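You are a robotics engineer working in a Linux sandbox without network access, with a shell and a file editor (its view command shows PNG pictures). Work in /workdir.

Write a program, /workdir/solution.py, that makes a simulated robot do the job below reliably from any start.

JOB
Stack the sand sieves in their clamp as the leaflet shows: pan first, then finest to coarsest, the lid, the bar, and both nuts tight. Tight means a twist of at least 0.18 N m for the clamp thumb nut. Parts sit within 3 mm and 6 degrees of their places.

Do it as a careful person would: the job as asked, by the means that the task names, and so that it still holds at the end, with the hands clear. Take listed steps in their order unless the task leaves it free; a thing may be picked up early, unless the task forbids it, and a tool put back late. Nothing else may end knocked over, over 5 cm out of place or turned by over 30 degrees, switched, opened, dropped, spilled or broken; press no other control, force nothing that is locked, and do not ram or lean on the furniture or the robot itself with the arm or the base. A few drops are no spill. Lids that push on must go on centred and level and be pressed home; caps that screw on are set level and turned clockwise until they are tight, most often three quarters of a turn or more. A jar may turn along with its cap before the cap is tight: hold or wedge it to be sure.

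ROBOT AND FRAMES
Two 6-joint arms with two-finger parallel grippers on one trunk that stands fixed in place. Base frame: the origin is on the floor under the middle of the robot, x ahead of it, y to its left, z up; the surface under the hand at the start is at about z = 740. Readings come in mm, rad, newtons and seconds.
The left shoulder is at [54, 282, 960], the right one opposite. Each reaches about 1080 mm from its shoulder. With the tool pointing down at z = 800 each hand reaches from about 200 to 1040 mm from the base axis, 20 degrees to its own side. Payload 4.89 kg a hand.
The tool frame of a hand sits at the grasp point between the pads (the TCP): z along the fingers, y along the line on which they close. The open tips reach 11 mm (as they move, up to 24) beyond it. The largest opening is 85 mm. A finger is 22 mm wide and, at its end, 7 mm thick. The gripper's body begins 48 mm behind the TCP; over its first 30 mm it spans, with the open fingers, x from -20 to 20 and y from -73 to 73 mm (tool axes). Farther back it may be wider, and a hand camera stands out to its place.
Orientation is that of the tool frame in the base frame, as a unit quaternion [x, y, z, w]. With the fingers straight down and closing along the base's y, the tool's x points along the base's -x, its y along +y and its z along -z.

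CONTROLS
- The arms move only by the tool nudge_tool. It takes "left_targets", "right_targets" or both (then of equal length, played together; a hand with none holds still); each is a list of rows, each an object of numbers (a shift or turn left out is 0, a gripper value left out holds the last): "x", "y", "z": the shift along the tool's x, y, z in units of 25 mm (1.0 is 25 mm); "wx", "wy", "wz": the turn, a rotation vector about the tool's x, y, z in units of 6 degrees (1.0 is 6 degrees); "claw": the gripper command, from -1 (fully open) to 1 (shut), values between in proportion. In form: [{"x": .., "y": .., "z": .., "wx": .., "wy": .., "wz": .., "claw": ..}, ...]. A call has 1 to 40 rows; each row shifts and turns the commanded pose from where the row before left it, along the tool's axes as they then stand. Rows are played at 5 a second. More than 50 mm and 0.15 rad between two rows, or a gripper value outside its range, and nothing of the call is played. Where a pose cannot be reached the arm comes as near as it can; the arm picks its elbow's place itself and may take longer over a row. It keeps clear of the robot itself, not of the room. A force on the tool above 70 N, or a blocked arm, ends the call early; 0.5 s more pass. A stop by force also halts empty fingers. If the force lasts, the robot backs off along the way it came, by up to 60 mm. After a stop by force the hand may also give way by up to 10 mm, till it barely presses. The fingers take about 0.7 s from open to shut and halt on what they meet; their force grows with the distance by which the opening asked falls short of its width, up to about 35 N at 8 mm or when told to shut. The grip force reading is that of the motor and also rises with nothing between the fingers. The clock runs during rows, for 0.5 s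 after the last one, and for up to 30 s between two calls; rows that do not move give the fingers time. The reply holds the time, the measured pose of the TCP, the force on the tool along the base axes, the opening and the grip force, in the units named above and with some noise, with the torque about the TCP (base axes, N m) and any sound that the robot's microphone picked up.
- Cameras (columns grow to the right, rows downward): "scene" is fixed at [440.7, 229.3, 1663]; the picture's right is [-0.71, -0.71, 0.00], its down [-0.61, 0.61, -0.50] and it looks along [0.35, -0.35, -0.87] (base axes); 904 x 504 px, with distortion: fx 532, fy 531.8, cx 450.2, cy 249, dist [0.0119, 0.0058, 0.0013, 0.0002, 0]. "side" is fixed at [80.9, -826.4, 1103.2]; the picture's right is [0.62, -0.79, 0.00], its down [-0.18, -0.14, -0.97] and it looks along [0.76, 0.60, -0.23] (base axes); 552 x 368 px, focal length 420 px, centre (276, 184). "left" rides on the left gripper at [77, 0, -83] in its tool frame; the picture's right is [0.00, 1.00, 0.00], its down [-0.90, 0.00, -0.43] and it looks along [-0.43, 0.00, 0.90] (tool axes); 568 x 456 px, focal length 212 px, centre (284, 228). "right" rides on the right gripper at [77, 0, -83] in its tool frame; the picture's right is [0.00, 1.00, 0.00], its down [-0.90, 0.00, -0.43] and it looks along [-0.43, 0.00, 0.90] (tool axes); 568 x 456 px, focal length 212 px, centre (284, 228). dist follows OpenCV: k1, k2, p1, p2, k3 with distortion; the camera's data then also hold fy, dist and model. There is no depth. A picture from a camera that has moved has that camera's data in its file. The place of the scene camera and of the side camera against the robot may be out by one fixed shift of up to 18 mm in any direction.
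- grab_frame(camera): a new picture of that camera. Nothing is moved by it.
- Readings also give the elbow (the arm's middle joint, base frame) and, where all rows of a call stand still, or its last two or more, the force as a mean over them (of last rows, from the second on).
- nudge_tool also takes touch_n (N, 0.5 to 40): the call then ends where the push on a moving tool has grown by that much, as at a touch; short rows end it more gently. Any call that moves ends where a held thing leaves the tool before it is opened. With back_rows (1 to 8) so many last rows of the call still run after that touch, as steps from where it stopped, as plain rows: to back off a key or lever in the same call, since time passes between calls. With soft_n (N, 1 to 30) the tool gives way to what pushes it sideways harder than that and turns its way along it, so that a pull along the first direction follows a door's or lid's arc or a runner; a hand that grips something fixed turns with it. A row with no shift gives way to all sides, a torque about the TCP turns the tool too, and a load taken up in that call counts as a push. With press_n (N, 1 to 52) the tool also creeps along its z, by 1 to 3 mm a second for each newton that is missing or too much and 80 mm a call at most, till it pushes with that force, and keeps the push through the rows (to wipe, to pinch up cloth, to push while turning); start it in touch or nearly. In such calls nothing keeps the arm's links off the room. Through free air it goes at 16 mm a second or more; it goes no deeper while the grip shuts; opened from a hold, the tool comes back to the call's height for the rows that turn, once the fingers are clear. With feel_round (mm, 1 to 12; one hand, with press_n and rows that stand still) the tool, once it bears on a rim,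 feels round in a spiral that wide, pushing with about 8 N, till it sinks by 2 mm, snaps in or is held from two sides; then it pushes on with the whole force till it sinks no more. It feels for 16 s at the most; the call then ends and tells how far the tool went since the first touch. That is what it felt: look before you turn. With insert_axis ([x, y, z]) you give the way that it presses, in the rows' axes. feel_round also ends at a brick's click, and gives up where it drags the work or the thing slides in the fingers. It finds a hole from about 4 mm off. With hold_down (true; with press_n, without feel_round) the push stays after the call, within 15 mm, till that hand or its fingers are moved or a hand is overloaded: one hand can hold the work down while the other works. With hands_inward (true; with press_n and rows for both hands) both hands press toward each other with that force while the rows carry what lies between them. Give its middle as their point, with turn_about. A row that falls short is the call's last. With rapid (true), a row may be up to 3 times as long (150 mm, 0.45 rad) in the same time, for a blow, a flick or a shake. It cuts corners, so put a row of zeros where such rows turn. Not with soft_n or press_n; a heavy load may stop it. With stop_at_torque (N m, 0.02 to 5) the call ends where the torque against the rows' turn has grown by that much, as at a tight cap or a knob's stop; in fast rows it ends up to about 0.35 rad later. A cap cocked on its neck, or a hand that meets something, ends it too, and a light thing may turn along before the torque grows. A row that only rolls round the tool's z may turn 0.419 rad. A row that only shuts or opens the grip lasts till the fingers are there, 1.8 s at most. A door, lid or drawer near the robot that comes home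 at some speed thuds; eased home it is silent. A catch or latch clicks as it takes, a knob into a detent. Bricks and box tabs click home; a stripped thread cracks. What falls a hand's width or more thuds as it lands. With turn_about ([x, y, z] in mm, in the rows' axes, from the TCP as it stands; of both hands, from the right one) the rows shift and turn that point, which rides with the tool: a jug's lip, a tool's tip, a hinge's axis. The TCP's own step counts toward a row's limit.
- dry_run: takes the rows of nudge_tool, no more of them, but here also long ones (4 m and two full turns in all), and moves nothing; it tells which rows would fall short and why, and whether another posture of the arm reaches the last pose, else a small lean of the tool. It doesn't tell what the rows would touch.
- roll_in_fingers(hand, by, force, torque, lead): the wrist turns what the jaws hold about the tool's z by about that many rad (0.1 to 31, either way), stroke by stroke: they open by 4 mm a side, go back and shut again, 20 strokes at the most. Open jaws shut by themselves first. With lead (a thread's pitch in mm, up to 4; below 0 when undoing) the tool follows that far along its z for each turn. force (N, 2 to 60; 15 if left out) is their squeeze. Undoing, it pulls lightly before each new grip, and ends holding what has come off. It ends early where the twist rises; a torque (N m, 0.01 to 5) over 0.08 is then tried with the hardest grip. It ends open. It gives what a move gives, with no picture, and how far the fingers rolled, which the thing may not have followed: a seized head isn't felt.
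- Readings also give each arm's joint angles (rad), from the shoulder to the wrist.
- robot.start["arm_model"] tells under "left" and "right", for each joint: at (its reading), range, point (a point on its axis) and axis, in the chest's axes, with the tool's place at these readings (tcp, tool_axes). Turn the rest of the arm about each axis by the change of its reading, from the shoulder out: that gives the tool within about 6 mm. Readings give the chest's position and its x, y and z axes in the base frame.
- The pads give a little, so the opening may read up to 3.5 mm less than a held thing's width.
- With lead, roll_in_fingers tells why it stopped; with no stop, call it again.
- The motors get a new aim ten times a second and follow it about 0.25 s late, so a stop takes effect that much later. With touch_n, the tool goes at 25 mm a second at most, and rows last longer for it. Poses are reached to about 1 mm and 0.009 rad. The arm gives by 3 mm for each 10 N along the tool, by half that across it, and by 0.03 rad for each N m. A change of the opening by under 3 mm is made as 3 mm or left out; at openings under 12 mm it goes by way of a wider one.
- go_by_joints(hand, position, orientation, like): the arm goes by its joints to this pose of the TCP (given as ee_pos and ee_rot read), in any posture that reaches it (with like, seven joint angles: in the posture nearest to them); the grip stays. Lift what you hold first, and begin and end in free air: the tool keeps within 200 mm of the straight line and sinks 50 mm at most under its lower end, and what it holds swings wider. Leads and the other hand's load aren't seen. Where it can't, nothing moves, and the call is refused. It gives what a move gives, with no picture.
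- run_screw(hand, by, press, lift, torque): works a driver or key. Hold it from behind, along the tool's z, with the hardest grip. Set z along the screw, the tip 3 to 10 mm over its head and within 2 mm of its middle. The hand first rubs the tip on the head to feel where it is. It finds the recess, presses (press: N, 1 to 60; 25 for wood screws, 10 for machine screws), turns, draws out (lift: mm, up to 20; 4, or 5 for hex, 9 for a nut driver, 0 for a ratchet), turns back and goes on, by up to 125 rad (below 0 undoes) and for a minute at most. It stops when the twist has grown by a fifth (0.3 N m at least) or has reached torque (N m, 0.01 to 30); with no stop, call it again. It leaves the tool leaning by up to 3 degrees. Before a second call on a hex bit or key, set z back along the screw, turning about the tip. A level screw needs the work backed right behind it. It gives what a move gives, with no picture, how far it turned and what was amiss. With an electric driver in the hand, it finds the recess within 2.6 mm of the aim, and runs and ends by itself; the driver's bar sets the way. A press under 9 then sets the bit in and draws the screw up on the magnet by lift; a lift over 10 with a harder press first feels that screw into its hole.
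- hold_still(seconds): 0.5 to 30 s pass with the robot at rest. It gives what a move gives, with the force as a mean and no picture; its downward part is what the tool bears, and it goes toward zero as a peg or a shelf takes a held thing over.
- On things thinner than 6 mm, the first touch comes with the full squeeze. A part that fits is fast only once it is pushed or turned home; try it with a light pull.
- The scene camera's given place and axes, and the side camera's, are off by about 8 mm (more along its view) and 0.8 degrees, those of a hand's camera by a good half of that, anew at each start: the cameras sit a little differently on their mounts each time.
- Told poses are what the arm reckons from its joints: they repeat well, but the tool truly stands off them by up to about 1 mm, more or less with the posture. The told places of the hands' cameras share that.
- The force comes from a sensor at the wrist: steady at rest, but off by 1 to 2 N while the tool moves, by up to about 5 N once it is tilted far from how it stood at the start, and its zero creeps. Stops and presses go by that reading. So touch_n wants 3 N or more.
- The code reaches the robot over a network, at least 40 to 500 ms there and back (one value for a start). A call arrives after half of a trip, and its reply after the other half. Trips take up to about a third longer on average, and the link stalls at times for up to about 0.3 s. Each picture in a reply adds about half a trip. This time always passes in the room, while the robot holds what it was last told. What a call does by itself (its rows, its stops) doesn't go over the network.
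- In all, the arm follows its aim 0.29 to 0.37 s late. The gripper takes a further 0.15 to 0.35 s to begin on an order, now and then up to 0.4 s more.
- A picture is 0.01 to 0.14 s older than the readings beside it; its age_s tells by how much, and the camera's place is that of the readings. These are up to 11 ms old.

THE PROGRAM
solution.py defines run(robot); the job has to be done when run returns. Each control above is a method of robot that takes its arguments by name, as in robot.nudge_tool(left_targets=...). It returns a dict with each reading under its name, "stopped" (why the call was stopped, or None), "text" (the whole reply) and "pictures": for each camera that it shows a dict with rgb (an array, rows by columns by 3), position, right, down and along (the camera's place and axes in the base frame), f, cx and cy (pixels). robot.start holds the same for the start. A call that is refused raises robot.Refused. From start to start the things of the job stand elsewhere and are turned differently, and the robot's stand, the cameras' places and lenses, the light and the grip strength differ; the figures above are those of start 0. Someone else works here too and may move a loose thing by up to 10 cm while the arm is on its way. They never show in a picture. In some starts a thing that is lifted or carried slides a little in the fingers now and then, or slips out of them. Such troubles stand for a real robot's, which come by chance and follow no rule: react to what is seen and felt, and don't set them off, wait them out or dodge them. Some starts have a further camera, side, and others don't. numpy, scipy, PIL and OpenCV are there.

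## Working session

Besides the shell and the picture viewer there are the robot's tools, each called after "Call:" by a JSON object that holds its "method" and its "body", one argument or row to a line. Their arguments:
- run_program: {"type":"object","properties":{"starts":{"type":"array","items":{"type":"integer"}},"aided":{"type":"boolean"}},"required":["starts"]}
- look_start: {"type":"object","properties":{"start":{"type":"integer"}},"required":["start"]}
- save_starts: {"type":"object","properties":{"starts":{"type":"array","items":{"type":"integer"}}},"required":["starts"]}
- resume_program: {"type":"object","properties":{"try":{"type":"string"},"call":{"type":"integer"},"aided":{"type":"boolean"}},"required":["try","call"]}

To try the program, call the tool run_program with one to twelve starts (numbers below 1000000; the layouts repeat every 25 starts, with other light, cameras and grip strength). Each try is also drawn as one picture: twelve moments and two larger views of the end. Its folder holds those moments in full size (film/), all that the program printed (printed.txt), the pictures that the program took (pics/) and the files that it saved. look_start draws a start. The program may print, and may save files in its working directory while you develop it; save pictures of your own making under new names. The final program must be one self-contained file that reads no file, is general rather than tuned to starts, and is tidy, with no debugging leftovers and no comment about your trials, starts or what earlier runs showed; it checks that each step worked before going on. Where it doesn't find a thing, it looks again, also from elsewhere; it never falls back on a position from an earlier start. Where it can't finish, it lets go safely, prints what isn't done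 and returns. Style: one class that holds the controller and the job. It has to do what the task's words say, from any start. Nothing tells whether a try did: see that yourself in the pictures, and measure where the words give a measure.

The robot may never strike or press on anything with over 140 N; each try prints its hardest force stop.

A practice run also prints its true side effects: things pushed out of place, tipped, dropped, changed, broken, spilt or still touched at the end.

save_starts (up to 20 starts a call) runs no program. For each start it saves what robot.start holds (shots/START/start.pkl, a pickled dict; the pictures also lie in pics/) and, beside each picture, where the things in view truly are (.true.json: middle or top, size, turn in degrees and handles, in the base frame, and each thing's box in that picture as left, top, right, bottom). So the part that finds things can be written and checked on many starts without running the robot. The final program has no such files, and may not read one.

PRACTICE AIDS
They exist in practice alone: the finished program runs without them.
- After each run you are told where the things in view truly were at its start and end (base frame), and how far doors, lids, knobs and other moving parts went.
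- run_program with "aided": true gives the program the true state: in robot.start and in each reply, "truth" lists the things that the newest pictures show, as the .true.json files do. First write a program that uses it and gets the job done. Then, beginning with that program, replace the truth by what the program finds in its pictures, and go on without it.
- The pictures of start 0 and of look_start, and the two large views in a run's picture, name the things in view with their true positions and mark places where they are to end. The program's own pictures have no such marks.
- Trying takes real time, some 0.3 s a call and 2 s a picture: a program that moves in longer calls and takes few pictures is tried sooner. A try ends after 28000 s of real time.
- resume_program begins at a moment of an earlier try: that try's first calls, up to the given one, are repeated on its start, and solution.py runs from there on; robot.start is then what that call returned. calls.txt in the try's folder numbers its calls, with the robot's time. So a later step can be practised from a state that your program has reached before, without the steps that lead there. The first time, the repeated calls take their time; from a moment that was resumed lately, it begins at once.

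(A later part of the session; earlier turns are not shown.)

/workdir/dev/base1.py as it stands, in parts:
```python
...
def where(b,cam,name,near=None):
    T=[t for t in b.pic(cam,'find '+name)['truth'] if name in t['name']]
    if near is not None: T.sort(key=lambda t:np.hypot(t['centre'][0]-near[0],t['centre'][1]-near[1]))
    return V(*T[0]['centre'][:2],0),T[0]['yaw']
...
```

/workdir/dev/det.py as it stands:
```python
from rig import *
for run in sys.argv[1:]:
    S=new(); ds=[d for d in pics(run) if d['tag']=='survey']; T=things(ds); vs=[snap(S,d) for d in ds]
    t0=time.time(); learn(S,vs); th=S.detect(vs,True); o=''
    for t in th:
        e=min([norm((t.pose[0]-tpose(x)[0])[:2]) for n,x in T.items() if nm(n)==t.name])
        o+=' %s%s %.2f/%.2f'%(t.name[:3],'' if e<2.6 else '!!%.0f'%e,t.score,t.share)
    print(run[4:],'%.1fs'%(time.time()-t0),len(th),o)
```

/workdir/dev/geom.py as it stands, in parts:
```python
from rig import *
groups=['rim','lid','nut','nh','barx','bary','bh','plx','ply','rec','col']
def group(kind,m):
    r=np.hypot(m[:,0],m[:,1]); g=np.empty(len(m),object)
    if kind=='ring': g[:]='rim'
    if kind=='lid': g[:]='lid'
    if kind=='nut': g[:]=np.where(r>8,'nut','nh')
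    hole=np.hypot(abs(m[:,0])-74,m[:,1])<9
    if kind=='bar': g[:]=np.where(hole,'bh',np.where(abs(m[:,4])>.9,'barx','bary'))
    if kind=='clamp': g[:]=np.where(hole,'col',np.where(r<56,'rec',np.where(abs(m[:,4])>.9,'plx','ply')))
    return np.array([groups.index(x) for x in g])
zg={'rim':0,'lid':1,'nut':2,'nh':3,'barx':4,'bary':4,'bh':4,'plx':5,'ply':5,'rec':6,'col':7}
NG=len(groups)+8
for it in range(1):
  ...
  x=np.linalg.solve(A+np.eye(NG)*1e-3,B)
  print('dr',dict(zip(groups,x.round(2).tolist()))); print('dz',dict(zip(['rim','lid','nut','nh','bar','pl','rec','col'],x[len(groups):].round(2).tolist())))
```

```bash
cd /workdir && sed -i 's/mix=\[.*\])/mix=[(.5,.5,-.4),(.6,.6,-1.2)])/' src/a_head.py && cd dev && python3 - <<'E'
s=open('geom.py').read()
s=s.replace("'rec','col']\n","'rec','col','w','b']\n",1).replace("if kind=='ring': g[:]='rim'","if kind=='ring': g[:]=np.where(m[:,2]>30,'rim',np.where(m[:,2]>11,'b','w'))").replace("'col':7}","'col':7,'w':8,'b':9}").replace("len(groups)+8","len(groups)+10").replace("'pl','rec','col']","'pl','rec','col','w','b']")
open('geom.py','w').write(s)
E
python3 geom.py; python3 det.py 017_start5{0,2,5,8}; python3 cons.py | grep -v pre0; python3 inhand.py 010_start7 009_start0 | grep -v -e bar -e lid
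```

```text
dr {'rim': -0.01, 'lid': -0.12, 'nut': -0.02, 'nh': -0.04, 'barx': -0.02, 'bary': -0.01, 'bh': -0.06, 'plx': 0.12, 'ply': 0.13, 'rec': 0.18, 'col': -0.05, 'w': -0.03, 'b': -0.61}
dz {'rim': 0.06, 'lid': -0.17, 'nut': 0.0, 'nh': 0.21, 'bar': 0.11, 'pl': 0.2, 'rec': 0.08, 'col': 0.43, 'w': -0.03, 'b': -0.75}
start50 1.9s 14  lid 0.85/0.99 fir 0.88/0.98 fir 0.63/0.96 bar 0.82/0.93 cla 0.92/0.86 gre 0.77/0.84 red 0.67/0.81 blu 0.71/0.76 yel 0.68/0.74 pan 0.78/0.64 bar!!108 0.44/0.39 fir!!138 0.48/0.36 fir!!265 0.46/0.30 blu!!247 0.46/0.05
start52 1.8s 14  fir 0.87/0.99 lid 0.92/0.97 fir 0.71/0.97 bar 0.70/0.96 gre 0.81/0.93 cla 0.93/0.87 red 0.56/0.80 yel 0.68/0.68 blu 0.59/0.66 pan 0.81/0.65 fir!!219 0.41/0.31 fir!!407 0.44/0.29 bar!!364 0.46/0.24 blu!!618 0.44/0.06
start55 1.9s 14  lid 0.95/0.99 fir 0.96/0.99 fir 0.86/0.97 bar 0.98/0.96 gre 0.70/0.85 cla 0.96/0.84 blu 0.75/0.78 red 0.64/0.74 pan 0.76/0.62 yel 0.61/0.59 fir!!395 0.46/0.31 fir!!455 0.52/0.28 bar!!385 0.52/0.25 gre!!558 0.55/0.00
start58 1.8s 13  fir 0.92/0.99 fir 0.80/0.98 bar 0.96/0.97 lid 0.96/0.94 red 0.76/0.92 cla 0.93/0.86 yel 0.70/0.83 gre 0.80/0.82 blu 0.71/0.68 pan 0.77/0.65 fir!!269 0.51/0.32 fir!!247 0.39/0.31 bar!!401 0.48/0.27
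ring pre70 55 mean [0.68 0.08] sd [0.6  0.56] max 2.0 q min 0.74 med 0.91 ('017_start52', 15) ('010_start7', 9)
ring pre30 52 mean [0.69 0.1 ] sd [0.64 0.58] max 2.1 q min 0.69 med 0.93 ('017_start52', 16) ('010_start7', 10)
ring diff 72 mean [0.07 0.05] sd [0.21 0.2 ] max 1.3 q min 1.00 med 1.00 ('017_start50', 14) ('010_start7', 35)
lid pre70 14 mean [0.51 0.62] sd [0.7 0.5] max 1.8 q min 0.83 med 0.96 ('017_start59', 21) ('016_start4', 65)
lid pre30 14 mean [0.59 0.62] sd [0.67 0.64] max 1.8 q min 0.82 med 0.91 ('016_start4', 66) ('016_start4', 66)
lid diff 18 mean [0.06 0.02] sd [0.2  0.18] max 0.4 q min 1.00 med 1.00 ('017_start50', 22) ('010_start7', 51)
bar pre70 13 mean [ 0.22 -0.26] sd [0.52 0.78] max 2.1 q min 0.67 med 0.92 ('017_start51', 19) ('016_start4', 76)
bar pre30 13 mean [ 0.26 -0.08] sd [0.53 0.62] max 1.8 q min 0.75 med 0.89 ('017_start55', 20) ('016_start4', 77)
bar diff 18 mean [0.07 0.13] sd [0.22 0.59] max 2.4 q min 1.00 med 1.00 ('017_start51', 20) ('017_start51', 20)
nut pre70 24 mean [ 0.47 -0.06] sd [0.76 0.63] max 2.1 q min 0.80 med 0.93 ('010_start7', 68) ('017_start54', 23)
nut pre30 24 mean [0.59 0.02] sd [0.82 0.54] max 2.3 q min 0.74 med 0.89 ('017_start55', 24) ('017_start54', 26)
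nut diff 28 mean [0.21 0.06] sd [0.38 0.26] max 1.4 q min 1.00 med 1.00 ('017_start50', 24) ('010_start7', 70)
010_start7
 12 lifted pan     d [-0.  -0.5  0.7] [ 0.   0.2 -0. ] y 48.4 q 0.79 n42 tilt 0.8/1 err [ 1.  -0.3  0.4]
 13 entry  pan     d [ 0.2  0.3 -0.2] [ 0.6  0.2 -0. ] y 49.2 q 0.83 n42 tilt 0.7/1 err [ 1.5  0.8 -0.6]
 14 hover  pan     d [-0.1 -0.3  0.3] [0.5 0.2 0. ] y 48.6 q 0.88 n45 tilt 0.7/1 err [1.8 0.6 0.8]
 20 lifted blue    d [-2.8  0.4  1.3] [-0.9  0.6  0. ] y -48.0 q 0.55 n39 tilt 1.0/2 err [ 0.4  0.3 -0.4]
 21 entry  blue    d [-2.6  0.3  1.6] [-1.2  0.2  0. ] y -48.1 q 0.52 n37 tilt 1.3/2 err [ 0.7 -0.   0.5]
 22 hover  blue    d [-2.5 -0.   1.6] [-1.5  0.3  0. ] y -48.4 q 0.58 n42 tilt 1.5/2 err [ 0.8 -0.7 -0.6]
 28 lifted green   d [ 1.1 -0.1  0.4] [1.  0.1 0. ] y 49.3 q 0.89 n58 tilt 0.8/0 err [ 1.5 -0.4 -0.1]
 29 entry  green   d [1.3 0.  0.4] [ 0.8 -0.2 -0. ] y 49.3 q 0.86 n56 tilt 0.7/0 err [1.3 0.5 0.5]
 30 hover  green   d [ 1.1 -0.1  0.4] [ 0.8 -0.1  0. ] y 49.2 q 0.90 n59 tilt 0.6/0 err [1.6 1.2 0.5]
 36 lifted yellow  d [-0.   0.1  2.3] [-0.7 -0.6  0. ] y -47.8 q 0.65 n45 tilt 0.8/1 err [-0.2  1.5  1.2]
 37 entry  yellow  d [-0.1  0.1  2. ] [-0.7 -0.2  0. ] y -47.8 q 0.55 n37 tilt 0.8/1 err [0.7 0.3 1.6]
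 38 hover  yellow  d [-0.  -0.4  1.4] [-0.8  0.3 -0. ] y -48.3 q 0.64 n45 tilt 1.0/1 err [ 1.  -0.1  1.1]
 44 lifted red     d [-0.  -0.6  0.2] [ 0.6  0.2 -0. ] y 49.0 q 0.80 n46 tilt 0.2/0 err [1.9 0.2 0.1]
 45 entry  red     d [-0.2 -0.4 -0.1] [0.8 0.4 0. ] y 49.2 q 0.77 n44 tilt 1.0/0 err [ 2.  -0.3 -0.1]
 46 hover  red     d [ 0.2 -0.2 -0.1] [ 0.6 -0.1  0. ] y 49.4 q 0.78 n44 tilt 0.5/0 err [ 1.3 -0.2 -0.6]
 71 lifted second  d [0.8 0.5 0.5] [ 0.  -0.2 -0. ] y 0.2 q 0.82 n19 tilt 0.6/0 err [ 2.5 -0.9 -0.1]
 72 hover  second  d [0.6 0.5 0.6] [ 0.1  0.3 -0. ] y 0.2 q 0.74 n17 tilt 0.6/0 err [1.6 2.4 0.1]
009_start0
 12 lifted pan     d [-0.8  0.5 -0. ] [-0.4  0.1 -0. ] y -48.1 q 0.80 n40 tilt 0.3/0 err [1.4 0.8 0.3]
 13 entry  pan     d [-0.6  0.6 -0.2] [ 0.2 -0.   0. ] y -48.0 q 0.79 n39 tilt 0.4/0 err [ 0.1  1.1 -0.1]
 14 hover  pan     d [-1.   0.7 -0.1] [-0.   0.3  0. ] y -47.9 q 0.92 n45 tilt 0.1/0 err [-0.1  0.8  0.5]
 20 lifted blue    d [-0.3 -0.1  0.1] [-0.2 -0.3 -0. ] y -48.1 q 0.95 n53 tilt 0.3/0 err [ 0.1 -0.1  0.2]
 21 entry  blue    d [-0.  -0.1 -0.3] [ 0.  -0.4  0. ] y -48.1 q 0.85 n47 tilt 0.3/0 err [-0.5 -0.  -0.2]
 22 hover  blue    d [-0.6 -0.1 -0.1] [-0.3  0.2 -0. ] y -48.1 q 0.92 n51 tilt 0.4/0 err [-0.3  0.7 -0.5]
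 28 lifted green   d [-0.1  0.1  0. ] [-0.2 -0.   0. ] y -48.0 q 0.88 n51 tilt 0.1/0 err [0.8 0.7 0.1]
 29 entry  green   d [ 0.1  0.2 -0.3] [ 0.3 -0.4 -0. ] y -47.9 q 0.76 n43 tilt 1.0/0 err [-0.7  0.8 -0.5]
 30 hover  green   d [-0.5  0.4  0.2] [-0.1  0.2  0. ] y -47.7 q 0.84 n48 tilt 0.4/0 err [-0.5  0.1  0. ]
 36 lifted yellow  d [ 1.2  0.2 -0.4] [-0.3 -0.   0. ] y -48.5 q 0.94 n52 tilt 0.1/0 err [ 0.6  0.4 -0.4]
 37 entry  yellow  d [ 1.4  0.7 -0.3] [ 0.5 -0.3 -0. ] y -48.0 q 0.80 n44 tilt 0.3/0 err [-0.6  0.9 -0.1]
 38 hover  yellow  d [ 1.1  0.6 -0.1] [ 0.1 -0.1 -0. ] y -48.1 q 0.89 n50 tilt 0.1/0 err [0.3 0.6 0.3]
 44 lifted red     d [ 0.3  0.3 -0.1] [-0.1 -0.1 -0. ] y 49.1 q 0.85 n49 tilt 0.2/0 err [ 1.7 -0.5 -0.2]
 45 entry  red     d [-0.   0.3 -0.7] [-0.   0.4  0. ] y 49.1 q 0.83 n48 tilt 0.5/0 err [ 1.5 -0.7 -0.9]
 46 hover  red     d [-0.   0.2 -0.2] [ 0.1  0.3 -0. ] y 49.0 q 0.81 n46 tilt 0.4/0 err [ 0.7 -0.5  0.5]
```

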